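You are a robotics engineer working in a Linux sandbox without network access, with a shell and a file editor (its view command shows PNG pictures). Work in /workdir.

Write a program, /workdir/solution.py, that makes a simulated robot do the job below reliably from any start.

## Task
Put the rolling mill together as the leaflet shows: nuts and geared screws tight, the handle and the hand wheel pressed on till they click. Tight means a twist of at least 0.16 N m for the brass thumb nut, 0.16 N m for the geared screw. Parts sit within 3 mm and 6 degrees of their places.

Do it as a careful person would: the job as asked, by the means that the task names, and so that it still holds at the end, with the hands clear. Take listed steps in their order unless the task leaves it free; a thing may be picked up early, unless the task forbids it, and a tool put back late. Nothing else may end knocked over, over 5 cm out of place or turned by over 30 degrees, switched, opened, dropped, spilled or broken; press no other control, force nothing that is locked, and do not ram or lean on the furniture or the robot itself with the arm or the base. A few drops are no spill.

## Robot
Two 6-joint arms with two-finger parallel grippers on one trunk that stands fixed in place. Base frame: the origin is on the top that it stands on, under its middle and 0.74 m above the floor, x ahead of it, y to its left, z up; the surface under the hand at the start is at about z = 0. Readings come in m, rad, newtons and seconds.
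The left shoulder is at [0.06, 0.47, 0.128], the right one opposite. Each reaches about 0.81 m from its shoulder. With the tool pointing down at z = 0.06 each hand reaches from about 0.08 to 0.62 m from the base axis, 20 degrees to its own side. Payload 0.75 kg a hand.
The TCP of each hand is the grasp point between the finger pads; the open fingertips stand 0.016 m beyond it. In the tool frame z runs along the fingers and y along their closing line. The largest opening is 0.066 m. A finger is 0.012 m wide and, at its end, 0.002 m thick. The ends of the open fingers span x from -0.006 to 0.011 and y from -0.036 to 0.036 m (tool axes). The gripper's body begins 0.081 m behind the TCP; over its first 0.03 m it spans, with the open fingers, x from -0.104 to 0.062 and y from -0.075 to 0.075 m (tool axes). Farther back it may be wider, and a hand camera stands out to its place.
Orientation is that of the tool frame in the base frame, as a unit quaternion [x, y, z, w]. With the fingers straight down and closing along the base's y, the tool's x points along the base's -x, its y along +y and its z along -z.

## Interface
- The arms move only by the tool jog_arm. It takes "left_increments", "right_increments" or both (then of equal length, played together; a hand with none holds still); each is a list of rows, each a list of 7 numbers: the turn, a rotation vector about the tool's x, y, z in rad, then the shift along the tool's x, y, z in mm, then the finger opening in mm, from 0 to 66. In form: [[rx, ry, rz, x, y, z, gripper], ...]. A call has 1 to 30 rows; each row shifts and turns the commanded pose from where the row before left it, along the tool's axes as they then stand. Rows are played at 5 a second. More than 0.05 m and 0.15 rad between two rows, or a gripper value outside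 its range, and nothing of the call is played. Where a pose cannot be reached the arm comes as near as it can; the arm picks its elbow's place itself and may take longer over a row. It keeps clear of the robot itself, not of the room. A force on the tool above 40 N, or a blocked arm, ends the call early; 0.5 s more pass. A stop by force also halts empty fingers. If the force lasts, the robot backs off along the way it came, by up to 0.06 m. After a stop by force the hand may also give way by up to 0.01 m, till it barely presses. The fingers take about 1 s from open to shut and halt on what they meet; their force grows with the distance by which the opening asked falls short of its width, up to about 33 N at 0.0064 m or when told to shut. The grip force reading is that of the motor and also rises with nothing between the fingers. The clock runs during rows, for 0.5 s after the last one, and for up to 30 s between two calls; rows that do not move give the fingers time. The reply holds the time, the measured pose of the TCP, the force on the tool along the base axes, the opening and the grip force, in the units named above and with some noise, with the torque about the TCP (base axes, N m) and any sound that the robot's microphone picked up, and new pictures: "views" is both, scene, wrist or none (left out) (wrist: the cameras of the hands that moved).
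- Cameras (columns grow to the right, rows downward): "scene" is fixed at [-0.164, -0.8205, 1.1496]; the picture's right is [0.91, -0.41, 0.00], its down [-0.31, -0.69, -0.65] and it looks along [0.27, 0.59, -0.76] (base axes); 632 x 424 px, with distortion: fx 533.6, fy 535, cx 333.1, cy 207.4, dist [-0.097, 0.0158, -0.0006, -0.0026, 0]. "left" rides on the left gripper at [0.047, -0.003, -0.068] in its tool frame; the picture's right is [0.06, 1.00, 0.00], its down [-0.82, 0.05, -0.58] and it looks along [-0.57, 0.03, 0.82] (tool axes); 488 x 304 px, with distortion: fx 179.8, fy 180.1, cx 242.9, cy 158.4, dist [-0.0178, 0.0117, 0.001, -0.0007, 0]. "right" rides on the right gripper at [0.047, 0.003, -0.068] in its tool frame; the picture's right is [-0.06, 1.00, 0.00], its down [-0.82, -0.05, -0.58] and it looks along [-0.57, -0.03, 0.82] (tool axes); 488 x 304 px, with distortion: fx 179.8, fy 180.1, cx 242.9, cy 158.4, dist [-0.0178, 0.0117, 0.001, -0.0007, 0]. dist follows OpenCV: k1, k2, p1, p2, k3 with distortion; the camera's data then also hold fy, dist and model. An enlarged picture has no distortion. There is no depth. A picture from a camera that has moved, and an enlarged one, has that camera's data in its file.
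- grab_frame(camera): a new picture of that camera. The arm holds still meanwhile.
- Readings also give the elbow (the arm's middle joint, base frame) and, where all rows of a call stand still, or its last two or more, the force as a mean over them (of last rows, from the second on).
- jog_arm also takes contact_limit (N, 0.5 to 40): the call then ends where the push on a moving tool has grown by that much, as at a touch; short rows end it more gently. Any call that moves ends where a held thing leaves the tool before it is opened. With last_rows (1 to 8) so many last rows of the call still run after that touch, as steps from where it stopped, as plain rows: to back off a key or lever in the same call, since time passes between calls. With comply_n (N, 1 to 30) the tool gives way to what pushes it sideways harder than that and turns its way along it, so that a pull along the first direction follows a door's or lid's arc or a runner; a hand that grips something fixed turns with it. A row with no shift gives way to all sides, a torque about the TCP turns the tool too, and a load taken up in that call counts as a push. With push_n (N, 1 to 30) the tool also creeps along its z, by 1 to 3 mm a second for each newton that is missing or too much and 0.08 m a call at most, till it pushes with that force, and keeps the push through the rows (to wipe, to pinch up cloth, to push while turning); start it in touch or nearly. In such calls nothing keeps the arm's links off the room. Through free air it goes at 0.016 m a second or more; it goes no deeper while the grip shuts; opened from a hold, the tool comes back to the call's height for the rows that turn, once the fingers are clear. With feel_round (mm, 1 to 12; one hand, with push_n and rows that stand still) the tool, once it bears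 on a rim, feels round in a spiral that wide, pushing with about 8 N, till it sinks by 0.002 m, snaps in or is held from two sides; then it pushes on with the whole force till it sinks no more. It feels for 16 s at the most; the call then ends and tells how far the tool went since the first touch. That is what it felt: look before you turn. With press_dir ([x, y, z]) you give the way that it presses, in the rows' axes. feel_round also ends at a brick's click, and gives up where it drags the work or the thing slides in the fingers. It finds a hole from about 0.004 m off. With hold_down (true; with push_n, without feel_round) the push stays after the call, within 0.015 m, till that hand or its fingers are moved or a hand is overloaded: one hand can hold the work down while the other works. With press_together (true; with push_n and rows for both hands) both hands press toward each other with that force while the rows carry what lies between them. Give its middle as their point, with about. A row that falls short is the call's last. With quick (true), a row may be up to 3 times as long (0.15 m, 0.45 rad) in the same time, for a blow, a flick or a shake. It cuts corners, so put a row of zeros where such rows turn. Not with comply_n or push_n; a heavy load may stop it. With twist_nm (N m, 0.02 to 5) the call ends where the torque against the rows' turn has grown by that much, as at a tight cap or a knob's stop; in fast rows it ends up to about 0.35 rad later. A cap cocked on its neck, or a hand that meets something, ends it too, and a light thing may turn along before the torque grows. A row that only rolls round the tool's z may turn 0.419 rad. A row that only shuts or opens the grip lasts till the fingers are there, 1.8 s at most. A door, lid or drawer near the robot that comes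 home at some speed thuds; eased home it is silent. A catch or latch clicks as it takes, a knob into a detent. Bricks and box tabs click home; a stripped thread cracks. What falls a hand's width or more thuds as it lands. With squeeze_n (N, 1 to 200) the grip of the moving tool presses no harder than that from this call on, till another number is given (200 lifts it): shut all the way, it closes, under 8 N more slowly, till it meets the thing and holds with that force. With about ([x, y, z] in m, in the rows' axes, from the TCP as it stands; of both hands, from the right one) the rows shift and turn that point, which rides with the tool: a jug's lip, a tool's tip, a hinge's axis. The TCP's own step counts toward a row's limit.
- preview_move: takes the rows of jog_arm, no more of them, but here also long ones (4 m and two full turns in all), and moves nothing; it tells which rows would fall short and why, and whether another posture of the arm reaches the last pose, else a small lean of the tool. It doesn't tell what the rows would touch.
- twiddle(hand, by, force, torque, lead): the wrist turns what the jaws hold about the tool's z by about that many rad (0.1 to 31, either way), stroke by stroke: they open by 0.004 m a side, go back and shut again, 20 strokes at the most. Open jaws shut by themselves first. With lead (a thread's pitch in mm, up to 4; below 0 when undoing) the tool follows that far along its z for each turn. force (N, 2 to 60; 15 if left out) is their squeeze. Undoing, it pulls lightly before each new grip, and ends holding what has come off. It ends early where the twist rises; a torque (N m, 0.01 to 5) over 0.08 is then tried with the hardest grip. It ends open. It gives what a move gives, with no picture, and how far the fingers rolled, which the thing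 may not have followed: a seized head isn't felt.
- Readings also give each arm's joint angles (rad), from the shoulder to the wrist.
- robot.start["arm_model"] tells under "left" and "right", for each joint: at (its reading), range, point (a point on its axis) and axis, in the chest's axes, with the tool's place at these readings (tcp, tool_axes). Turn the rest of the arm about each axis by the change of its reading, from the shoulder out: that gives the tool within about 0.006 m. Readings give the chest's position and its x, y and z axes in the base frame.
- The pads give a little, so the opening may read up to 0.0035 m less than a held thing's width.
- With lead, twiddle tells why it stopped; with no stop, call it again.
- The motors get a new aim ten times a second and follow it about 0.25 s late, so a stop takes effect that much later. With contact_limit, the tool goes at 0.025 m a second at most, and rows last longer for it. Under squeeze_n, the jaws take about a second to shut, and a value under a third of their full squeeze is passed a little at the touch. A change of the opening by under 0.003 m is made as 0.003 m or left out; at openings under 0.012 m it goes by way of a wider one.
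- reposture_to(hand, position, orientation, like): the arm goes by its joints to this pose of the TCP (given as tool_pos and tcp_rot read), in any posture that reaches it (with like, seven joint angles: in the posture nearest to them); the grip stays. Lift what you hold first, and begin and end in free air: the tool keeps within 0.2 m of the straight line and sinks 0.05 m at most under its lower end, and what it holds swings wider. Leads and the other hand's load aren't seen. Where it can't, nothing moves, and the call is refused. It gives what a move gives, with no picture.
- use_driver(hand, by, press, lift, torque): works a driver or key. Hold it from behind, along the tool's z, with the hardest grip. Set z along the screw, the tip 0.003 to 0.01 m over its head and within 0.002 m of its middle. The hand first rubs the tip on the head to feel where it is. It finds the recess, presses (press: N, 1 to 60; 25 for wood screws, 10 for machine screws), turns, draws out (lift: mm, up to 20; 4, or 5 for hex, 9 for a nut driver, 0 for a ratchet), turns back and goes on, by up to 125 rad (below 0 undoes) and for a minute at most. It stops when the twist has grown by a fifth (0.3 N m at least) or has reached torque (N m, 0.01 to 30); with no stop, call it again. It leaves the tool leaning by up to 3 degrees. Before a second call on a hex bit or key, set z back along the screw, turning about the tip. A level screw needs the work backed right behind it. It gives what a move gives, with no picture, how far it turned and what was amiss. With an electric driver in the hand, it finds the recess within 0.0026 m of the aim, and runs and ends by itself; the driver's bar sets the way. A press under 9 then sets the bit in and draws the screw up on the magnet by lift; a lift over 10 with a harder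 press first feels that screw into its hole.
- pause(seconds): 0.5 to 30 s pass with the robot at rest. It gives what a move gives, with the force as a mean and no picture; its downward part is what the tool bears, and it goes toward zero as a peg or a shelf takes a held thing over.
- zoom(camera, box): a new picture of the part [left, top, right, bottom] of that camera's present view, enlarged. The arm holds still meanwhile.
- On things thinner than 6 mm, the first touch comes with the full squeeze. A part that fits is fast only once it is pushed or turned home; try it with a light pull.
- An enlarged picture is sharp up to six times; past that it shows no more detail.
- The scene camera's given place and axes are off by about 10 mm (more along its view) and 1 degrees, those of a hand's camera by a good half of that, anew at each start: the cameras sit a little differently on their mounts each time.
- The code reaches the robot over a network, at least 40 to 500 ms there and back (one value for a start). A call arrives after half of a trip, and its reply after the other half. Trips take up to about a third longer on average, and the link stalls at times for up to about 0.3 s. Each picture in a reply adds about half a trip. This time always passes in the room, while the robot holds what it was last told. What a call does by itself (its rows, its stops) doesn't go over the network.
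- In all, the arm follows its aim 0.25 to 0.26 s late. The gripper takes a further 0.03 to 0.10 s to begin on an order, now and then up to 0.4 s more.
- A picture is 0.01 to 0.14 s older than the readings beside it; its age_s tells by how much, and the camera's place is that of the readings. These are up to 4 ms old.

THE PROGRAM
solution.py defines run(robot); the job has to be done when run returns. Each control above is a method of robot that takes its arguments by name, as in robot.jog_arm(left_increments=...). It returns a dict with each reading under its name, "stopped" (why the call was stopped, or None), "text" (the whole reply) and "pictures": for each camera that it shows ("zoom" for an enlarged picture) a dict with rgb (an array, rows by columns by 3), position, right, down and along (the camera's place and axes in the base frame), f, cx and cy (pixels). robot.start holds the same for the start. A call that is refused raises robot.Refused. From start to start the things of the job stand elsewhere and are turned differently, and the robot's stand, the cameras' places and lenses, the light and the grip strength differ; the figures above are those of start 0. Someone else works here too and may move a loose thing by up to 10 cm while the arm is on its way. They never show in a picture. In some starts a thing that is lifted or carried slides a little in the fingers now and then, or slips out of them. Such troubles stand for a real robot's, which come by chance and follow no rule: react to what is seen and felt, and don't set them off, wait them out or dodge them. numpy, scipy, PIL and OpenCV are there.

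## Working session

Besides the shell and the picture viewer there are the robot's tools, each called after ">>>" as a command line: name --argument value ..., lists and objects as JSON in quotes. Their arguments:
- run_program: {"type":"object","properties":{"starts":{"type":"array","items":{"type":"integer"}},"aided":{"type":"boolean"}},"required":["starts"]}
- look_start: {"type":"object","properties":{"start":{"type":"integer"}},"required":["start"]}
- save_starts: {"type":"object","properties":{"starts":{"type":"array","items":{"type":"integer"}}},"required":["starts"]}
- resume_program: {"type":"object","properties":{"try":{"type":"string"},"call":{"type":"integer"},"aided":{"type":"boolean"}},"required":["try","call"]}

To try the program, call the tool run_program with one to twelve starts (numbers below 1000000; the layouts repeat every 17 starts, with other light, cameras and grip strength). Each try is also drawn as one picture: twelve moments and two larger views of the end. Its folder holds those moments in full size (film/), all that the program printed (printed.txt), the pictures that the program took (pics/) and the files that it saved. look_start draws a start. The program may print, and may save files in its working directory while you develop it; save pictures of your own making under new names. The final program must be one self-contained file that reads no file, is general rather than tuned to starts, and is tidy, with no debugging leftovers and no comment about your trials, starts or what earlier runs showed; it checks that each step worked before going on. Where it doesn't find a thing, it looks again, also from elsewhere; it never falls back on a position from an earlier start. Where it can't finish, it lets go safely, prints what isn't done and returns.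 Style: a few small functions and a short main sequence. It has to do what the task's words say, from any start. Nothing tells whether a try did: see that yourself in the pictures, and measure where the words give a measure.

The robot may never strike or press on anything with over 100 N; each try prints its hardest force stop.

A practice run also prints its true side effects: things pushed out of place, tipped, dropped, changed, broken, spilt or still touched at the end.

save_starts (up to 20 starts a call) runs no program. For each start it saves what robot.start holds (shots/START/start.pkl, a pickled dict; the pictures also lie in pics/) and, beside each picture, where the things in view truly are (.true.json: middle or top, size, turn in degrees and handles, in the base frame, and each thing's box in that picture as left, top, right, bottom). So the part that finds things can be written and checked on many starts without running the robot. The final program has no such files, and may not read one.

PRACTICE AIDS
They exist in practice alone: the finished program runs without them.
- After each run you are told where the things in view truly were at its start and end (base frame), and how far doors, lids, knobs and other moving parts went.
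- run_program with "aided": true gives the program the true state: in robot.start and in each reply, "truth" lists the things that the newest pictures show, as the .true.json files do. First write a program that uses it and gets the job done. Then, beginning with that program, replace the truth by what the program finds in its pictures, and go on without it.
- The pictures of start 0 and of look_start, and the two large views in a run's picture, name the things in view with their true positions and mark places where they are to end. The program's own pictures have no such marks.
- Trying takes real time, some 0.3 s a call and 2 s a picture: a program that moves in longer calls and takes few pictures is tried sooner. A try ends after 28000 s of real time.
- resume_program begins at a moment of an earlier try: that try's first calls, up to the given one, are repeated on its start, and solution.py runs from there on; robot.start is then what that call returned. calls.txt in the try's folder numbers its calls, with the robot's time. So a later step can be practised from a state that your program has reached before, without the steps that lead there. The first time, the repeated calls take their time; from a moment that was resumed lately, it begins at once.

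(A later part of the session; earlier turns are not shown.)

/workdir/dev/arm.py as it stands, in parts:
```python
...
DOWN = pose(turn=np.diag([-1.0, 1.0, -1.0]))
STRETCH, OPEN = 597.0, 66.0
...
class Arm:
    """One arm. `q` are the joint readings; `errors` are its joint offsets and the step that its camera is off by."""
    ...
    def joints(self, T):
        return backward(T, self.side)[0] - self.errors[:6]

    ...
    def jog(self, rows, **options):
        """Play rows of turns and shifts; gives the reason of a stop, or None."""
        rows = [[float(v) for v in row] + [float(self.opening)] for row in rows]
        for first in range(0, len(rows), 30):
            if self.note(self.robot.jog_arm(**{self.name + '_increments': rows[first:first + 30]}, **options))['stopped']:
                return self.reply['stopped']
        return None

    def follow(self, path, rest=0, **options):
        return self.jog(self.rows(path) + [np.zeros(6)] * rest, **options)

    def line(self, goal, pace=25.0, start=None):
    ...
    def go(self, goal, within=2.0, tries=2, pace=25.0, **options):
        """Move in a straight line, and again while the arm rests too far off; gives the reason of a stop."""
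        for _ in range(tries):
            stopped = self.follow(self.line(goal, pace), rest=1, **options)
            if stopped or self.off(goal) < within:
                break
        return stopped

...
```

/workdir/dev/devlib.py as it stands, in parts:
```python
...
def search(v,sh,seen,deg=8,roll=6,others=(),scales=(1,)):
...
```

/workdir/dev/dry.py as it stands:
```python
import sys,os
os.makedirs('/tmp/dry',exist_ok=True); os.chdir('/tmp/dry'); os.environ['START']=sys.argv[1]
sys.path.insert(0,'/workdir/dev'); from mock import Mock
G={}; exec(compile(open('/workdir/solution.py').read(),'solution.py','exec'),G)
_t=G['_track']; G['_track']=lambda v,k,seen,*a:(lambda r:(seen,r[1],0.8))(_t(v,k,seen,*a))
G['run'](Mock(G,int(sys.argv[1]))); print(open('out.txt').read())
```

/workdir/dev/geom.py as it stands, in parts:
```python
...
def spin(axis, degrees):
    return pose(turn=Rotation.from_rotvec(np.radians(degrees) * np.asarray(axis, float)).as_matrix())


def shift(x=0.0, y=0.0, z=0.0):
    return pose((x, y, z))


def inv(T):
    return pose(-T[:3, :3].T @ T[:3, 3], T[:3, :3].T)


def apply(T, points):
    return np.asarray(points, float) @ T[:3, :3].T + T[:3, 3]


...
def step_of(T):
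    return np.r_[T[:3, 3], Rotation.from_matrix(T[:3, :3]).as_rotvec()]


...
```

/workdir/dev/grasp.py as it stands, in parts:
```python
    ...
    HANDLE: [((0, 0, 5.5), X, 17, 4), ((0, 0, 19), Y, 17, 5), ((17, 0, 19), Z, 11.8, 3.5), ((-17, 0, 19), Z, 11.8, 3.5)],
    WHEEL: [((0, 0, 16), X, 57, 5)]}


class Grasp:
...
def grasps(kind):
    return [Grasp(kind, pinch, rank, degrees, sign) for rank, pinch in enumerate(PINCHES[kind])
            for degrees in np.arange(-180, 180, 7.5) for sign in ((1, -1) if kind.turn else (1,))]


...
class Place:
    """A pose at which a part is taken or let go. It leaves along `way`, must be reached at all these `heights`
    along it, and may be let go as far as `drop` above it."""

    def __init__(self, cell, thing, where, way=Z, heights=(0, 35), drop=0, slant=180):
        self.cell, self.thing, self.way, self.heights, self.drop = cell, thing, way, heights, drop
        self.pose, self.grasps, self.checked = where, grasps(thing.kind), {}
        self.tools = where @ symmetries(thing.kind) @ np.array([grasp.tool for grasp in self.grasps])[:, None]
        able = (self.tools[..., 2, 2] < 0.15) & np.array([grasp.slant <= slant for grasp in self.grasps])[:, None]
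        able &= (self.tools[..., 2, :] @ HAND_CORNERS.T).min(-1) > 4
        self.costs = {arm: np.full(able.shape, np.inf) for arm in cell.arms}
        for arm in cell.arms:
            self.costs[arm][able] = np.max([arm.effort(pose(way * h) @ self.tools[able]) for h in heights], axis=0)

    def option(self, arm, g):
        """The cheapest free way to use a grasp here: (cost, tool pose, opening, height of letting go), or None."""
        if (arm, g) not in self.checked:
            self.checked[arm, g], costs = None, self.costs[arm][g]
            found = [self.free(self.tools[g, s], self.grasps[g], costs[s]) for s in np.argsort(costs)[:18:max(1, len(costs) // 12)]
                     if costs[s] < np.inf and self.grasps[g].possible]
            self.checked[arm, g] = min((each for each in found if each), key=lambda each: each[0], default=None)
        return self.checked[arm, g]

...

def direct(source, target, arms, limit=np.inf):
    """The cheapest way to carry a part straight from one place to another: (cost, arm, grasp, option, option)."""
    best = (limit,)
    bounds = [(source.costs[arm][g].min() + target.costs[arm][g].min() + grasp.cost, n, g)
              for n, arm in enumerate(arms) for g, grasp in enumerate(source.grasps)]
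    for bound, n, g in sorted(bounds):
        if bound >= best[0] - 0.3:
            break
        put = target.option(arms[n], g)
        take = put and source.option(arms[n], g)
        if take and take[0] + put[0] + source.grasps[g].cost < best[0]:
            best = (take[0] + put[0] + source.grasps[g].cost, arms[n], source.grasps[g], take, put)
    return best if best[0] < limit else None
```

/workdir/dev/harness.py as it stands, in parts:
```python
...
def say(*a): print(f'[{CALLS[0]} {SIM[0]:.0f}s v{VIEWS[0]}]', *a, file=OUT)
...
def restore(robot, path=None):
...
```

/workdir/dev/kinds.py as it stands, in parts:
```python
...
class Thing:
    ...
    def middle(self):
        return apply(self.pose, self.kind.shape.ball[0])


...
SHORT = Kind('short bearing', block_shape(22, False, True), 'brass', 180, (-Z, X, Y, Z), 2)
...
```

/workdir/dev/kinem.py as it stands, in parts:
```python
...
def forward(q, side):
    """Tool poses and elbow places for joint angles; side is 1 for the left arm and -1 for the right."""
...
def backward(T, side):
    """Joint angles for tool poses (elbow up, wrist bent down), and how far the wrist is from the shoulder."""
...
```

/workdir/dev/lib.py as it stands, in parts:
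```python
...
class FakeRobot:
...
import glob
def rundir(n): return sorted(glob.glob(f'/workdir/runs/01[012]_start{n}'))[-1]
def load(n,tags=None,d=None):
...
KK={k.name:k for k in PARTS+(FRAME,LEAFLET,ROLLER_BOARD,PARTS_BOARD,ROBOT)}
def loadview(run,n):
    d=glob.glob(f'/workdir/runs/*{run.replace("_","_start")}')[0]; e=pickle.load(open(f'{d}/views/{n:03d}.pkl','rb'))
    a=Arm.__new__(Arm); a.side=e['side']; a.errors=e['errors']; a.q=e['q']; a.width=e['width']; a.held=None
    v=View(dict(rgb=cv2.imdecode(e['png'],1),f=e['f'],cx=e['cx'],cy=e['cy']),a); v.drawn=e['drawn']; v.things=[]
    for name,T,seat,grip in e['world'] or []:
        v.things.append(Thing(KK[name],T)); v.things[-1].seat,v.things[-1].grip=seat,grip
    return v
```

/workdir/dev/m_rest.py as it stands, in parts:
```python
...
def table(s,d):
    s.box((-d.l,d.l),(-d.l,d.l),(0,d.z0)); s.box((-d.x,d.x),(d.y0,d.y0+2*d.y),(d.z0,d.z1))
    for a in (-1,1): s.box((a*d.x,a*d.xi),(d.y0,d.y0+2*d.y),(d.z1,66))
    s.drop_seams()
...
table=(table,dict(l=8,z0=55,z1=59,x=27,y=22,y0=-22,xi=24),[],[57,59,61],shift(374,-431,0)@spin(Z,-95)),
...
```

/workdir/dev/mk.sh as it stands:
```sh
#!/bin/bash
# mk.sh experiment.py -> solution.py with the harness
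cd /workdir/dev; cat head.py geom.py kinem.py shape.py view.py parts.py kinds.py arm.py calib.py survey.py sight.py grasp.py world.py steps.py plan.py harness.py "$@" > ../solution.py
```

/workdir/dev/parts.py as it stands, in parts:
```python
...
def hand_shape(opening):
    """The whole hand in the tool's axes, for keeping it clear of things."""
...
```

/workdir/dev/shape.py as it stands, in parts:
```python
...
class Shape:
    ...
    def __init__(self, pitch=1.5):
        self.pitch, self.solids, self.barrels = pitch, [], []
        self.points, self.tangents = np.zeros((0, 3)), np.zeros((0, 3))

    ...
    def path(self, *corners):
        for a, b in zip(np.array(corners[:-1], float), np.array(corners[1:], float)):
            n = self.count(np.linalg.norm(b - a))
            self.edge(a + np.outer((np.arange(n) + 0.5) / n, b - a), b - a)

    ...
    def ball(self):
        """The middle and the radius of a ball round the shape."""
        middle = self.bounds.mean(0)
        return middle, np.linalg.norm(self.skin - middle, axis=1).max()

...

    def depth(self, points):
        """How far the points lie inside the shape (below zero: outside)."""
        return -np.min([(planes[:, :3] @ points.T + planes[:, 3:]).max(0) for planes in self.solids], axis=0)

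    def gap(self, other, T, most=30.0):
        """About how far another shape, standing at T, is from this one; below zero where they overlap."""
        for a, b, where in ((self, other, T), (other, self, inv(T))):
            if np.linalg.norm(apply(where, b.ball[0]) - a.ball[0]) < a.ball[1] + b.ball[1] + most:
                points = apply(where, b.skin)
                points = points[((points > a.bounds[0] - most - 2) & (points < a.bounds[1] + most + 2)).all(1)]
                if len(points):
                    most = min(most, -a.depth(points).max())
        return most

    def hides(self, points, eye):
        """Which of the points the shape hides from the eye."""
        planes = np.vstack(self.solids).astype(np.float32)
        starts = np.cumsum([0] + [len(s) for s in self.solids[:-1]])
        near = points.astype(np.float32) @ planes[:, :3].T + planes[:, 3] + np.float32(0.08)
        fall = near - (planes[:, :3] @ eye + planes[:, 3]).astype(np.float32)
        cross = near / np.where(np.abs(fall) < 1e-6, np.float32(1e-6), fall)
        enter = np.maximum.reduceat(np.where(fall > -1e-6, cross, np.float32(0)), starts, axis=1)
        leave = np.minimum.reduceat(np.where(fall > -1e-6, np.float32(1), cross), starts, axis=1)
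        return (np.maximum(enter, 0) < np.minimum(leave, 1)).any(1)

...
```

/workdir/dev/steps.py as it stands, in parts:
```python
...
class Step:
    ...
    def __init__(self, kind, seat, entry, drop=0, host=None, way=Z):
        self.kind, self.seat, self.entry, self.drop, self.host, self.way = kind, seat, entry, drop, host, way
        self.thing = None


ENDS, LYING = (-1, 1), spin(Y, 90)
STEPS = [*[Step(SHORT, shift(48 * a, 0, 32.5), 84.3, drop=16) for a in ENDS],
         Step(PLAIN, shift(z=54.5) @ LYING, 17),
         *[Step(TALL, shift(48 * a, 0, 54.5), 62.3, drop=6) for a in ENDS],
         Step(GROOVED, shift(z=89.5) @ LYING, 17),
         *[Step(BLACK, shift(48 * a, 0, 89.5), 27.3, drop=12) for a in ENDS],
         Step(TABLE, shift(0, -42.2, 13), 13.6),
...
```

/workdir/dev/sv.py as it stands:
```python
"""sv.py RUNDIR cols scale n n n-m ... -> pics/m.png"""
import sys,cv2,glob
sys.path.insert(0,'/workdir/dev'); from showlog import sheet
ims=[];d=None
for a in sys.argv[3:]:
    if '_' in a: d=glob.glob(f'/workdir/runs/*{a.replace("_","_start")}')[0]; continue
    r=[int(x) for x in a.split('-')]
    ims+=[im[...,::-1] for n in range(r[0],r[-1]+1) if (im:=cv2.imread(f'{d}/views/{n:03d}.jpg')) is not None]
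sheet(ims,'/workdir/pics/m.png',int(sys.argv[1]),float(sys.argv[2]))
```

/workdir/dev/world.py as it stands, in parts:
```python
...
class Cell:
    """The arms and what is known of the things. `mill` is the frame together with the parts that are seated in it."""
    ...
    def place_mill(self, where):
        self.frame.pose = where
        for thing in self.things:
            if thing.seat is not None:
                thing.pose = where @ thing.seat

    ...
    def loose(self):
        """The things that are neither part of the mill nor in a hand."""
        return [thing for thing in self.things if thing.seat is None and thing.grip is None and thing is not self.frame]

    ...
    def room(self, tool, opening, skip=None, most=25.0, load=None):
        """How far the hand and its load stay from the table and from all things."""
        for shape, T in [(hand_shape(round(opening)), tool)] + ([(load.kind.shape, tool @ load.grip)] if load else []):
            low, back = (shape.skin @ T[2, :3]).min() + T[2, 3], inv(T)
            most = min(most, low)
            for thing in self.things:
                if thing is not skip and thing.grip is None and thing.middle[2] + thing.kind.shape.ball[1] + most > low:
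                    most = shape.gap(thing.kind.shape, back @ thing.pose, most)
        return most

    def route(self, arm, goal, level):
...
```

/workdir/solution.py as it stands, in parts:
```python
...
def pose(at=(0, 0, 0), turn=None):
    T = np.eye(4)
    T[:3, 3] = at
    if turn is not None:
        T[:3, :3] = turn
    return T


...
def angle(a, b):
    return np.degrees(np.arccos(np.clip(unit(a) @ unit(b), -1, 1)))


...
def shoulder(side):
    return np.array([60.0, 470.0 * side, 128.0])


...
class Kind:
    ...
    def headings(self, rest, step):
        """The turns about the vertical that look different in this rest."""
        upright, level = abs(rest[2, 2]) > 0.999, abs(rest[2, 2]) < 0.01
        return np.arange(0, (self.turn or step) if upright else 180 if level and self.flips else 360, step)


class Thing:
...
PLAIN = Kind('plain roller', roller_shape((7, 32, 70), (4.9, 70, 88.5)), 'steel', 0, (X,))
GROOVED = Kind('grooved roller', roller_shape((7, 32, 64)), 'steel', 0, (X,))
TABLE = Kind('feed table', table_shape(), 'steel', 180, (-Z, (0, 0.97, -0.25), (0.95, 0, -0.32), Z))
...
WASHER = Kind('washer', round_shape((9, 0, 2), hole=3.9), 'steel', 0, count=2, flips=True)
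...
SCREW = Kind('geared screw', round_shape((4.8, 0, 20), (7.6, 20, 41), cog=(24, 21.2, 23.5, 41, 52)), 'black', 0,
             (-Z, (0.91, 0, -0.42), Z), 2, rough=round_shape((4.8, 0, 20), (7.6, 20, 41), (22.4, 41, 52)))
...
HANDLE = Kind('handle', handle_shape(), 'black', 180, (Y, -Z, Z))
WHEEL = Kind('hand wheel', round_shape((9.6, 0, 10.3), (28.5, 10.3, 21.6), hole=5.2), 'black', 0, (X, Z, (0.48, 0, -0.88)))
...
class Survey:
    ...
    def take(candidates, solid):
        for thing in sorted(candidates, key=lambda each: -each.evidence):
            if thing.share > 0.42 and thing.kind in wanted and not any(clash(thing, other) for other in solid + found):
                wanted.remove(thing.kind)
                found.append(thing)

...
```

View /workdir/pics/m.png

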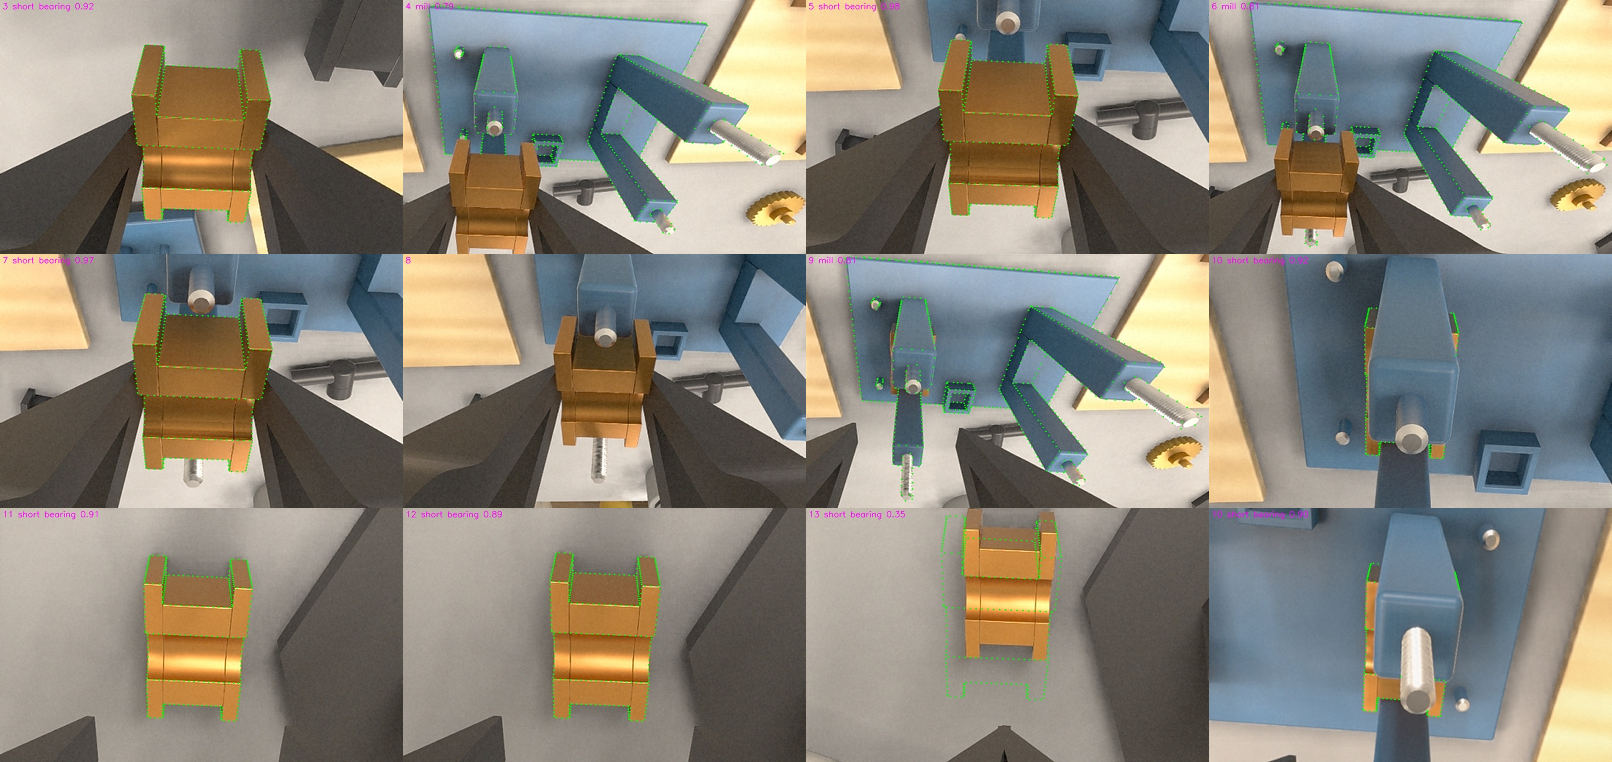

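```bash
cd /workdir/dev; cat > x2.py <<'E'
def run(robot):
    cell = restore(robot, '/workdir/runs/013_start0/cp_hover0.pkl'); arm = cell.arms[0]; arm.held = None
    for t in cell.things: t.grip = None
    th = [t for t in cell.things if t.kind is SHORT and t.middle[1] > 500][0]
    p = Place(cell, th, th.pose); now = forward(arm.q, 1)[0]
    for g, gr in enumerate(p.grasps):
        if gr.slant < 40 and round(gr.slant / 7.5) % 2 == 0 and gr.possible:
            for s in (0,):
                T = forward(arm.joints(p.tools[g, s]), 1)[0]; q = backward(T, 1)[0]
                if abs(q[5]) > 2.7: continue
                rows, last = [], now
                for h in (60, 40, 20, 0):
                    G = T @ shift(z=-h); st = step_of(inv(last) @ G); last = G
                    rows.append([*map(float, st[3:]), *map(float, st[:3]), float(min(66, gr.width + 10))])
                r = robot.preview_move(left_increments=rows)
                say(gr.width, round(gr.slant), q, round(cell.room(p.tools[g, s], gr.width + 10, skip=th), 1), r['text'][:330].replace('\n', ' '))
E
./mk.sh x2.py
```

```text
(no output)
```

>>> resume_program --try "013_start0" --call 28

```text
start 0: the program ran to its end; ended at 72 s after 15 calls; force stops 0; side effects: none; picture: runs/014_start0/film.png
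truly, at the start (base frame, m): mill frame middle [0.279, 0.048, 0.073], turned -95.0 degrees; short bronze bearing middle [0.15, 0.169, 0.011], turned 75.0 degrees; tall bronze bearing middle [0.424, -0.039, 0.018], turned -80.0 degrees; black pressure block middle [0.142, 0.228, 0.009], turned -108.0 degrees; short bronze bearing middle [0.188, 0.521, 0.011], turned 25.0 degrees; tall bronze bearing middle [0.406, 0.106, 0.018], turned 41.0 degrees; black pressure block middle [0.522, 0.302, 0.009], turned 99.0 degrees; plain roller middle [0.383, 0.304, 0.032], turned -180.0 degrees; grooved roller middle [0.445, 0.317, 0.032], turned -180.0 degrees; gear guard middle [0.276, 0.413, 0.058], turned -90.0 degrees; feed table middle [0.374, -0.431, 0.033], turned -95.0 degrees; red bridge middle [0.432, -0.157, 0.03], turned -90.0 degrees; mill washer middle [0.281, -0.197, 0.018], turned -90.0 degrees; mill washer middle [0.239, -0.197, 0.018], turned -90.0 degrees; brass gear middle [0.142, -0.237, 0.015], turned 160.0 degrees; brass thumb nut middle [0.276, -0.239, 0.016], turned -83.0 degrees
truly, at the end (base frame, m): mill frame middle [0.279, 0.048, 0.073], turned -95.0 degrees; short bronze bearing middle [0.284, 0.096, 0.045], turned -95.0 degrees; tall bronze bearing middle [0.424, -0.039, 0.018], turned -80.0 degrees; black pressure block middle [0.142, 0.228, 0.009], turned -108.0 degrees; short bronze bearing middle [0.188, 0.521, 0.011], turned 25.0 degrees; tall bronze bearing middle [0.406, 0.106, 0.018], turned 41.0 degrees; black pressure block middle [0.522, 0.302, 0.009], turned 99.0 degrees; plain roller middle [0.383, 0.304, 0.032], turned -180.0 degrees; grooved roller middle [0.445, 0.317, 0.032], turned -180.0 degrees; gear guard middle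 [0.276, 0.413, 0.058], turned -90.0 degrees; feed table middle [0.374, -0.431, 0.033], turned -95.0 degrees; red bridge middle [0.432, -0.157, 0.03], turned -90.0 degrees; mill washer middle [0.281, -0.197, 0.018], turned -90.0 degrees; mill washer middle [0.239, -0.197, 0.018], turned -90.0 degrees; brass gear middle [0.142, -0.237, 0.015], turned 160.0 degrees; brass thumb nut middle [0.276, -0.239, 0.016], turned -83.0 degrees
```

```bash
cd /workdir; cat runs/014*/out.txt
```

```text
[18 0s v0] 29.2 30 [-1.05 -0.26  2.73  0.49  1.03 -2.53] 1.0 left hand would fall short: row 1, 2, 3, 4 (row 1: the arm would meet the robot's body; short by 0.05 m and 3.142 rad; no clear posture reaches the last pose from here)
[18 0s v0] 29.2 30 [-1.07 -0.24  2.73  0.48  1.03  0.59] 1.0 left hand would fall short: row 1, 2, 3, 4 (row 1: the arm would meet the robot's body; short by 0.055 m and 0.628 rad; no clear posture reaches the last pose from here)
[18 0s v0] 29.2 15 [-0.76 -0.45  2.77  0.32  0.91 -2.12] 1.8 left hand would fall short: row 1, 2, 3, 4 (row 1: the arm would meet the robot's body; short by 0.031 m and 3.124 rad; no clear posture reaches the last pose from here)
[18 0s v0] 29.2 15 [-0.79 -0.44  2.77  0.31  0.91  0.99] 1.8 left hand would fall short: row 1, 2, 3, 4 (row 1: the arm would meet the robot's body; short by 0.036 m and 0.367 rad; no clear posture reaches the last pose from here)
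[18 0s v0] 29.2 0 [-0.36 -0.51  2.78  0.01  0.85 -1.52] 2.7 left hand would fall short: row 1, 2, 3, 4 (row 1: the arm would meet the robot's body; short by 0.012 m and 3.124 rad; no clear posture reaches the last pose from here)
[18 0s v0] 29.2 0 [-0.4  -0.51  2.79  0.01  0.85  1.59] 2.7 left hand would fall short: row 1, 2, 3, 4 (row 1: the arm would meet the robot's body; short by 0.016 m and 0.122 rad; no clear posture reaches the last pose from here)
[18 0s v0] 29.2 15 [ 0.02 -0.42  2.76 -0.29  0.91 -0.94] -5.6 left hand would fall short: row 1, 2, 3, 4 (row 1: the arm would meet the robot's body; short by 0.016 m and 3.124 rad; no clear posture reaches the last pose from here)
[18 0s v0] 29.2 15 [-0.01 -0.44  2.76 -0.29  0.92  2.17] 2.7 left hand would fall short: row 1, 2, 3, 4 (row 1: the arm would meet the robot's body; short by 0.012 m and 0.122 rad; no clear posture reaches the last pose from here)
[18 0s v0] 29.2 30 [ 0.29 -0.22  2.71 -0.45  1.04 -0.56] -8.1 left hand would fall short: row 1, 2, 3, 4 (row 1: the arm would meet the robot's body; short by 0.035 m and 3.124 rad; no clear posture reaches the last pose from here)
[18 0s v0] 29.2 30 [ 0.27 -0.24  2.71 -0.45  1.04  2.56] 1.7 left hand would fall short: row 1, 2, 3, 4 (row 1: the arm would meet the robot's body; short by 0.031 m and 0.384 rad; no clear posture reaches the last pose from here)
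[18 0s v0] 44 30 [-0.31 -1.01  3.07 -0.09  0.54  0.17] -19.2 left hand would fall short: row 1, 2, 3, 4 (row 1: the arm would meet the robot's body; short by 0.032 m and 1.606 rad; no clear posture reaches the last pose from here)
[18 0s v0] 44 15 [-0.37 -0.7   2.91 -0.01  0.65  0.06] 2.4 left hand would fall short: row 1, 2, 3, 4 (row 1: the arm would meet the robot's body; short by 0.017 m and 1.571 rad; no clear posture reaches the last pose from here; it does with the tool turned by [-0.105, 0.244, 0.0] rad about the base axes)
[18 0s v0] 44 0 [-0.38 -0.44  2.75  0.01  0.81  0.03] 6.8 left hand would fall short: row 1, 2, 3, 4 (row 1: the arm would meet the robot's body; short by 0.015 m and 1.239 rad; another posture of the arm reaches the last pose)
[18 0s v0] 44 15 [-0.39 -0.21  2.59  0.01  1.    0.02] 6.1 every row is in reach
[18 0s v0] 44 30 [-0.4   0.02  2.44  0.02  1.18  0.01] 5.7 every row is in reach
```

```bash
cd /workdir/dev; cat > x2.py <<'E'
def run(robot):
    arm = Arm(robot, 'left'); now = forward(arm.q, 1)[0]
    def probe(tag, poses):
        rows, last = [], now
        for G in poses:
            st = step_of(inv(last) @ G); last = G
            rows.append([*map(float, st[3:]), *map(float, st[:3]), 40.0])
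        t = robot.preview_move(left_increments=rows)['text']
        m = re.search(r'\(row (\d+): ([^;]*)', t)
        if not m: say(tag, t[:60]); return
        T = poses[max(0, int(m.group(1)) - 2)]; P = apply(T, hand_shape(40).skin); c = tag[0]
        r = np.hypot(*(P[:, :2] - c).T)
        say(tag[1:], m.group(1), m.group(2)[-18:], 'tcp r', round(np.hypot(*(T[:2, 3] - c))), 'q', backward(T, 1)[0][1:3], [int(r[(P[:, 2] > a) & (P[:, 2] <= b)].min(initial=999)) for a, b in ((0, 40), (40, 90), (90, 140), (140, 190), (190, 260), (260, 500))])
    for z in (18, 80, 160):
        for roll, tilt in ((0, 0), (0, 20), (45, 0), (90, 0), (90, 20), (150, 0)):
            R = spin(Y, tilt) @ spin(Z, roll) @ DOWN
            probe(((60, 470), 'base', z, roll, tilt), [shift(330, 330, 240) @ spin(Z, roll / 2) @ DOWN, shift(330, 470, 200) @ R] + [shift(60 + r, 470, z) @ R for r in range(240, 60, -7)])
    for z in (18, 100, 200):
        for roll in (0, -90, -150):
            R = spin(Z, roll) @ DOWN
            probe(((0, 0), 'trunk', z, roll), [shift(300, 100, 240) @ spin(Z, roll / 2) @ DOWN, shift(250, 50, 200) @ R] + [shift(r * .9, r * .436, z) @ R for r in range(220, 40, -7)])
E
./mk.sh x2.py
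```

```text
(no output)
```

>>> resume_program --try "013_start0" --call 1

```text
start 0: the program ran to its end; ended at 16 s after 27 calls; force stops 0; side effects: none; picture: runs/015_start0/film.png
truly, at the start (base frame, m): mill frame middle [0.279, 0.048, 0.073], turned -95.0 degrees; short bronze bearing middle [0.15, 0.169, 0.011], turned 75.0 degrees; tall bronze bearing middle [0.424, -0.039, 0.018], turned -80.0 degrees; black pressure block middle [0.142, 0.228, 0.009], turned -108.0 degrees; short bronze bearing middle [0.188, 0.521, 0.011], turned 25.0 degrees; tall bronze bearing middle [0.406, 0.106, 0.018], turned 41.0 degrees; black pressure block middle [0.522, 0.302, 0.009], turned 99.0 degrees; plain roller middle [0.383, 0.304, 0.032], turned -180.0 degrees; grooved roller middle [0.445, 0.317, 0.032], turned -180.0 degrees; gear guard middle [0.276, 0.413, 0.058], turned -90.0 degrees; feed table middle [0.374, -0.431, 0.033], turned -95.0 degrees; red bridge middle [0.432, -0.157, 0.03], turned -90.0 degrees; mill washer middle [0.281, -0.197, 0.018], turned -90.0 degrees; mill washer middle [0.239, -0.197, 0.018], turned -90.0 degrees; brass gear middle [0.142, -0.237, 0.015], turned 160.0 degrees; brass thumb nut middle [0.276, -0.239, 0.016], turned -83.0 degrees
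truly, at the end (base frame, m): mill frame middle [0.279, 0.048, 0.073], turned -95.0 degrees; short bronze bearing middle [0.15, 0.169, 0.011], turned 75.0 degrees; tall bronze bearing middle [0.424, -0.039, 0.018], turned -80.0 degrees; black pressure block middle [0.142, 0.228, 0.009], turned -108.0 degrees; short bronze bearing middle [0.188, 0.521, 0.011], turned 25.0 degrees; tall bronze bearing middle [0.406, 0.106, 0.018], turned 41.0 degrees; black pressure block middle [0.522, 0.302, 0.009], turned 99.0 degrees; plain roller middle [0.383, 0.304, 0.032], turned -180.0 degrees; grooved roller middle [0.445, 0.317, 0.032], turned -180.0 degrees; gear guard middle [0.276, 0.413, 0.058], turned -90.0 degrees; feed table middle [0.374, -0.431, 0.033], turned -95.0 degrees; red bridge middle [0.432, -0.157, 0.03], turned -90.0 degrees; mill washer middle [0.281, -0.197, 0.018], turned -90.0 degrees; mill washer middle [0.239, -0.197, 0.018], turned -90.0 degrees; brass gear middle [0.142, -0.237, 0.015], turned 160.0 degrees; brass thumb nut middle [0.276, -0.239, 0.016], turned -83.0 degrees
```

```bash
cd /workdir; cut -c10- runs/015*/out.txt
```

```text
 ('base', 18, 0, 0) 19 t the robot's body tcp r 135 q [-0.48  2.8 ] [120, 73, 73, 109, 103, 999]
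 ('base', 18, 0, 20) 21 t the robot's body tcp r 121 q [-0.21  2.65] [108, 85, 81, 100, 156, 999]
 ('base', 18, 45, 0) 14 t the robot's body tcp r 170 q [-0.33  2.69] [131, 121, 105, 120, 120, 999]
 ('base', 18, 90, 0) 14 t the robot's body tcp r 170 q [-0.33  2.69] [132, 125, 95, 135, 132, 999]
 ('base', 18, 90, 20) 16 t the robot's body tcp r 156 q [-0.1   2.53] [128, 127, 113, 123, 181, 999]
 ('base', 18, 150, 0) 15 t the robot's body tcp r 163 q [-0.36  2.71] [134, 121, 70, 70, 117, 999]
 ('base', 80, 0, 0) 21 t the robot's body tcp r 121 q [-0.74  2.69] [999, 109, 59, 60, 59, 89]
 ('base', 80, 0, 20) 20 t the robot's body tcp r 128 q [-0.38  2.52] [999, 115, 119, 88, 104, 165]
 ('base', 80, 45, 0) 17 t the robot's body tcp r 149 q [-0.61  2.62] [999, 116, 100, 85, 87, 99]
 ('base', 80, 90, 0) 17 t the robot's body tcp r 149 q [-0.61  2.62] [999, 116, 104, 74, 74, 111]
 ('base', 80, 90, 20) 17 t the robot's body tcp r 149 q [-0.31  2.46] [999, 122, 120, 106, 112, 179]
 ('base', 80, 150, 0) 19 t the robot's body tcp r 135 q [-0.67  2.65] [999, 112, 94, 47, 47, 89]
 ((60, 470), 'base', 160, 0, 0) every row is in reach
 ((60, 470), 'base', 160, 0, 20) every row is in reach
 ((60, 470), 'base', 160, 45, 0) every row is in reach
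 ((60, 470), 'base', 160, 90, 0) every row is in reach
 ((60, 470), 'base', 160, 90, 20) every row is in reach
 ((60, 470), 'base', 160, 150, 0) every row is in reach
 ('trunk', 18, 0) 23 t the robot's body tcp r 87 q [0.43 1.7 ] [61, 29, 29, 46, 46, 999]
 ('trunk', 18, -90) 20 t the robot's body tcp r 108 q [0.4  1.74] [68, 56, 31, 61, 61, 999]
 ('trunk', 18, -150) 18 t the robot's body tcp r 122 q [0.39 1.76] [108, 98, 17, 17, 89, 999]
 ('trunk', 100, 0) 28 t the robot's body tcp r 52 q [0.36 1.51] [999, 36, 26, 9, 9, 14]
 ('trunk', 100, -90) 25 t the robot's body tcp r 73 q [0.33 1.56] [999, 50, 24, 6, 6, 27]
 ('trunk', 100, -150) 22 t the robot's body tcp r 94 q [0.3 1.6] [999, 91, 75, 68, 10, 61]
 ((0, 0), 'trunk', 200, 0) every row is in reach
 ((0, 0), 'trunk', 200, -90) every row is in reach
 ('trunk', 200, -150) 28 t the robot's body tcp r 52 q [0.31 1.25] [999, 999, 999, 51, 34, 18]
```

```bash
cd /workdir/dev
python3 - <<'E'
s=open('shape.py').read()
s=s.replace('''        return -np.min([(planes[:, :3] @ points.T + planes[:, 3:]).max(0) for planes in self.solids], axis=0)
''','''        planes, starts = self.stacked()
        return -np.maximum.reduceat(planes[:, :3] @ points.T.astype(np.float32) + planes[:, 3:], starts).min(0)
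''')
s=s.replace('''        planes = np.vstack(self.solids).astype(np.float32)
        starts = np.cumsum([0] + [len(s) for s in self.solids[:-1]])
''','''        planes, starts = self.stacked()
''')
s=s.replace('''    def depth(self, points):''','''    def stacked(self):
        """All planes of all solids, and the row at which each solid begins."""
        if len(self.stack[1]) != len(self.solids):
            self.stack = np.vstack(self.solids).astype(np.float32), np.cumsum([0] + [len(s) for s in self.solids[:-1]])
        return self.stack

    def depth(self, points):''')
s=s.replace("self.pitch, self.solids, self.barrels = pitch, [], []","self.pitch, self.solids, self.barrels, self.stack = pitch, [], [], ((), ())")
a=s.index("        for a, b, where in ((self, other, T)"); b=s.index("        return most\n")
s=s[:a]+'''        ways = ((self, other, T), (other, self, inv(T)))
        for a, b, where in ways:
            middle = apply(where, b.ball[0])
            if np.linalg.norm(middle - np.clip(middle, *a.bounds)) > b.ball[1] + most:
                return most
        for a, b, where in ways:
            points = apply(where, b.skin)
            points = points[((points > a.bounds[0] - most - 2) & (points < a.bounds[1] + most + 2)).all(1)]
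            if len(points):
                most = min(most, -float(a.depth(points).max()))
'''+s[b:]
open('shape.py','w').write(s)

s=open('arm.py').read()
s=s.replace('''        return self.jog(self.rows(path) + [np.zeros(6)] * rest, **options)
''','''        stopped = self.jog(self.rows(path) + [np.zeros(6)] * rest, **options)
        self.slack = np.clip(self.slack + path[-1] - self.q, -self.band, self.band)
        return stopped
''')
open('arm.py','w').write(s)

s=open('world.py').read()
s=s.replace('''        """How far the hand and its load stay from the table and from all things."""
''','''        """How far the hand and its load stay from the table, from all things and from where the robot lets no finger go."""
        fingers = apply(tool, [(0, a * (opening / 2 + 10), -40) for a in (-1, 1)])
        for x, y, radius, top in ((0, 0, 88, 130), (60, 470, 141, 170), (60, -470, 141, 170)):
            most = min(most, np.maximum(np.hypot(*(fingers[:, :2] - (x, y)).T) - radius, fingers[:, 2] - top).min())
''')
open('world.py','w').write(s)

s=open('grasp.py').read()
a=s.index("            self.checked[arm, g], costs = None"); b=s.index("def direct(")
s=s[:a]+'''            costs, best = self.costs[arm][g], (np.inf,)
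            for s in np.argsort(costs)[:24:max(1, len(costs) // 12)]:
                if costs[s] < best[0] - 0.3 and self.grasps[g].possible:
                    best = min(best, self.free(self.tools[g, s], self.grasps[g], costs[s]), key=lambda each: each[0])
            self.checked[arm, g] = best
        return self.checked[arm, g]

    def free(self, tool, grasp, cost):
        room = lambda height, opening: self.cell.room(pose(self.way * height) @ tool, opening, skip=self.thing, most=8)
        for play in (16, 8):
            opening = min(grasp.width + play, OPEN)
            for height in np.unique(np.linspace(self.drop[0], self.drop[1], 4)) if room(self.drop[1], opening) > 1.5 else ():
                least = room(height, opening)
                if least > 1.5 and all(room(h, opening) > 2.5 for h in (height + 15, height + 30, self.heights[-1])):
                    return cost + (8 - least) / 6 + (height - self.drop[0]) / 8 + (16 - play) / 16, tool, opening, height
        return np.inf,

    def best_costs(self, arm):
        """For each grasp what it costs here, as far as that has been checked."""
        return np.array([self.checked.get((arm, g), (cost,))[0] for g, cost in enumerate(self.costs[arm].min(1))])


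class Carry:
    """One hand takes a part at one place and lets it go at another; `take` and `put` are options of these places."""

    def __init__(self, source, target, arm, g):
        self.arm, self.grasp, self.g, self.source, self.target = arm, source.grasps[g], g, source, target
        self.put = target.option(arm, g)
        self.take = source.option(arm, g) if self.put[0] < np.inf else self.put
        self.cost = self.take[0] + self.put[0] + self.grasp.cost


def bounds(source, target):
    """For each arm and grasp, what carrying a part between two places costs at least."""
    return np.array([source.best_costs(arm) + target.best_costs(arm) for arm in source.costs]) + [grasp.cost for grasp in source.grasps]


def direct(source, target, limit=np.inf):
    """The cheapest carry from one place to another that costs less than the limit, or None."""
    best, least = None, bounds(source, target)
    for n, g in zip(*np.unravel_index(np.argsort(least, axis=None), least.shape)):
        if least[n, g] >= limit - 0.3:
            break
        carry = Carry(source, target, source.cell.arms[n], g)
        if carry.cost < limit:
            best, limit = carry, carry.cost
    return best


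def free_spots(cell, thing):
    """Places on the bare table with room for a part: some that both arms reach well and some near the part."""
    grid = np.array([(x, y, 5.0) for x in range(110, 490, 15) for y in range(-330, 340, 15)])
    room = np.min([-other.kind.shape.depth(apply(inv(other.pose), grid)) for other in cell.things
                   if other is not thing and other.seat is None], axis=0) - min(np.ptp(thing.kind.shape.bounds, axis=0).max() / 2, 70)
    stretch = np.max([np.linalg.norm((grid - shoulder(side))[:, :2], axis=1) for side in (1, -1)], axis=0)
    spots = []
    for cost in [stretch] * 4 + [np.linalg.norm(grid - thing.middle, axis=1)] * 2:
        k = np.argmin(cost - 2 * np.minimum(room, 50) + 1e4 * (room < 12))
        spots += [grid[k, :2]] * bool(room[k] >= 12)
        room = np.where(np.linalg.norm(grid - grid[k], axis=1) < 40, 0, room)
    return spots


def plan(cell, thing, target):
    """The first carry on the cheapest way to the target: straight there, or by way of the table."""
    source, kind = Place(cell, thing, thing.pose), thing.kind
    best = direct(source, target)
    limit, first = (best.cost if best else 60.0) - REGRASP, None
    if limit > 1:
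        stops = [Place(cell, thing, shift(*spot) @ spin(Z, heading) @ rest) for spot in free_spots(cell, thing)
                 for rest in kind.rests for heading in kind.headings(rest, 30)]
        risk = {stop: RISKS.get(kind, 0) if stop.pose[2, 2] > 0.999 else 2 for stop in stops}
        for _ in range(10):
            least = {stop: bounds(source, stop).min() + bounds(stop, target).min() + risk[stop] for stop in stops}
            stop = min(stops, key=least.get, default=None)
            if stop is None or least[stop] > limit - 0.5:
                break
            stops.remove(stop)
            there = direct(source, stop, limit)
            onward = there and direct(stop, target, limit - there.cost - risk[stop])
            if onward:
                best, limit = there, there.cost + onward.cost + risk[stop]
    return best


'''
s=s.replace("heights=(0, 35), drop=0, slant=180","heights=(0, 35), drop=(0, 0), slant=180")
s=s.replace("may be let go as far as `drop` above it","may be let go between the two heights of `drop`")
s=s.replace("height of letting go), or None.","height of letting go), or an endless cost.")
s=s.replace("    WHEEL: [((0, 0, 16), X, 57, 5)]}\n","    WHEEL: [((0, 0, 16), X, 57, 5)]}\nREGRASP, RISKS = 3.0, {SCREW: 15, WASHER: 40, TABLE: 1.5, PLAIN: 15, GROOVED: 15, HANDLE: 3}  # the cost of setting a part down\n")
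s=s.replace("limit, first = (best.cost if best else 60.0) - REGRASP, None","limit = (best.cost if best else 60.0) - REGRASP")
open('grasp.py','w').write(s)

s=open('steps.py').read()
s=s.replace("drop=0,","drop=(0, 0),").replace("drop=16","drop=(14, 18)").replace("drop=6","drop=(0, 6)").replace("drop=12","drop=(8, 12)").replace("drop=8","drop=(3, 9)")
s=s.replace("32.5), 84.3","33.3), 83.5").replace("54.5","55.3").replace("89.5","90.3").replace("62.3","61.5").replace("27.3","26.5")
s=s.replace("        self.thing = None\n",'''        self.thing = None

    def place(self, cell, thing):
        frame = cell.frame.pose
        return Place(cell, thing, frame @ self.seat, frame[:3, :3] @ self.way, (0, self.entry + 8), self.drop)
''')
open('steps.py','w').write(s)
E
cat > tp.py <<'E'
from lib import *
def mkcell(n):
    c=Cell(FakeRobot(n)); W=pickle.load(open(f'/workdir/dev/world{n}.pkl','rb'))
    T=[Thing(KK[a],b) for a,b,_ in W]; c.things+=T; c.frame=T[0]; c.boards=T[1:3]
    st=pickle.load(open(rundir(n)+'/extra.pkl','rb'))['state']; c.arms[0].errors=st[:12]; c.arms[1].errors=st[12:24]
    return c
if __name__=='__main__':
  for n in map(int,sys.argv[1:]):
    c=mkcell(n); print('start',n,c.frame.pose[:2,3]); T0=time.time()
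    for s in STEPS:
        t=time.time(); th=[x for x in c.loose() if x.kind is s.kind]
        if not th: continue
        th=th[0]; txt=f'  {s.kind.name:15s} {th.middle.round()}'; worst=0
        for k in range(3):
            tg=s.place(c,th); p=plan(c,th,tg)
            if not p: txt+=' NONE'; worst=99; break
            txt+=f' | {p.arm.name[0]} c{p.cost:.1f} w{p.grasp.width:.0f} tilt {angle(p.take[1][:3,2],-Z):.0f}/{angle(p.put[1][:3,2],-Z):.0f} open {p.take[2]:.0f}/{p.put[2]:.0f} drop {p.put[3]:.0f}'
            worst+=p.cost
            if p.target is tg: break
            th.pose=p.target.pose; txt+=f' to {th.middle.round()}'
        if worst>float(os.environ.get('W',0)): print(txt,f'{time.time()-t:.1f}s')
        th.seat=s.seat; c.place_mill(c.frame.pose)
    print('  total',round(time.time()-T0))
E
OMP_NUM_THREADS=1 W=3 python3 tp.py 0 4 7; tail -4 /tmp/t3.out
```

```text
11 42 s lacking [] ['MISS tall bearing [588. 294.]', 'MISS pressure block [397. 479.]'] weak [('tall bearing', 0.43)]
12 56 s lacking ['geared screw'] [] weak []
13 41 s lacking [] [] weak [('geared screw', 0.46)]
14 56 s lacking [] [] weak []Traceback (most recent call last):
  File "/workdir/dev/tp.py", line 9, in <module>
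    c=mkcell(n); print('start',n,c.frame.pose[:2,3]); T0=time.time()
  File "/workdir/dev/tp.py", line 5, in mkcell
    st=pickle.load(open(rundir(n)+'/extra.pkl','rb'))['state']; c.arms[0].errors=st[:12]; c.arms[1].errors=st[12:24]
                   ~~~~^^^^^^^^^^^^^^^^^^^^^^^^^^^^^
FileNotFoundError: [Errno 2] No such file or directory: '/workdir/runs/012_start0/extra.pkl'
```

```bash
cd /workdir/dev; sed -i 's/01\[012\]_start/01[01]_start/' lib.py; OMP_NUM_THREADS=1 W=3 python3 tp.py 0 4 7
```

```text
start 0 [278.63  49.07]
  washer          [ 280. -196.   18.] | l c6.6 w18 tilt 45/45 open 34/34 drop 7 0.5s
  geared screw    [ 346. -203.   37.] | l c4.8 w47 tilt 45/45 open 63/63 drop 0 0.2s
  handle          [175.  -0.   9.] | l c10.7 w17 tilt 8/97 open 33/33 drop 3 1.1s
  total 8
start 4 [316.99 -12.76]
  tall bearing    [522. 282.  18.] | l c3.6 w29 tilt 30/30 open 45/45 drop 0 0.1s
  handle          [ 334. -454.    9.] | r c10.7 w12 tilt 8/90 open 28/28 drop 3 1.5s
  total 6
start 7 [304.72  39.09]
  washer          [ 278. -216.   18.] | r c7.6 w18 tilt 45/45 open 34/26 drop 9 0.5s
  thumb nut       [  92. -226.    7.] | l c4.2 w22 tilt 37/38 open 38/38 drop 0 0.8s
  geared screw    [ 344. -223.   38.] | r c5.1 w47 tilt 45/45 open 63/63 drop 0 0.4s
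  handle          [ 182. -169.   14.] NONE 1.9s
  total 7
```

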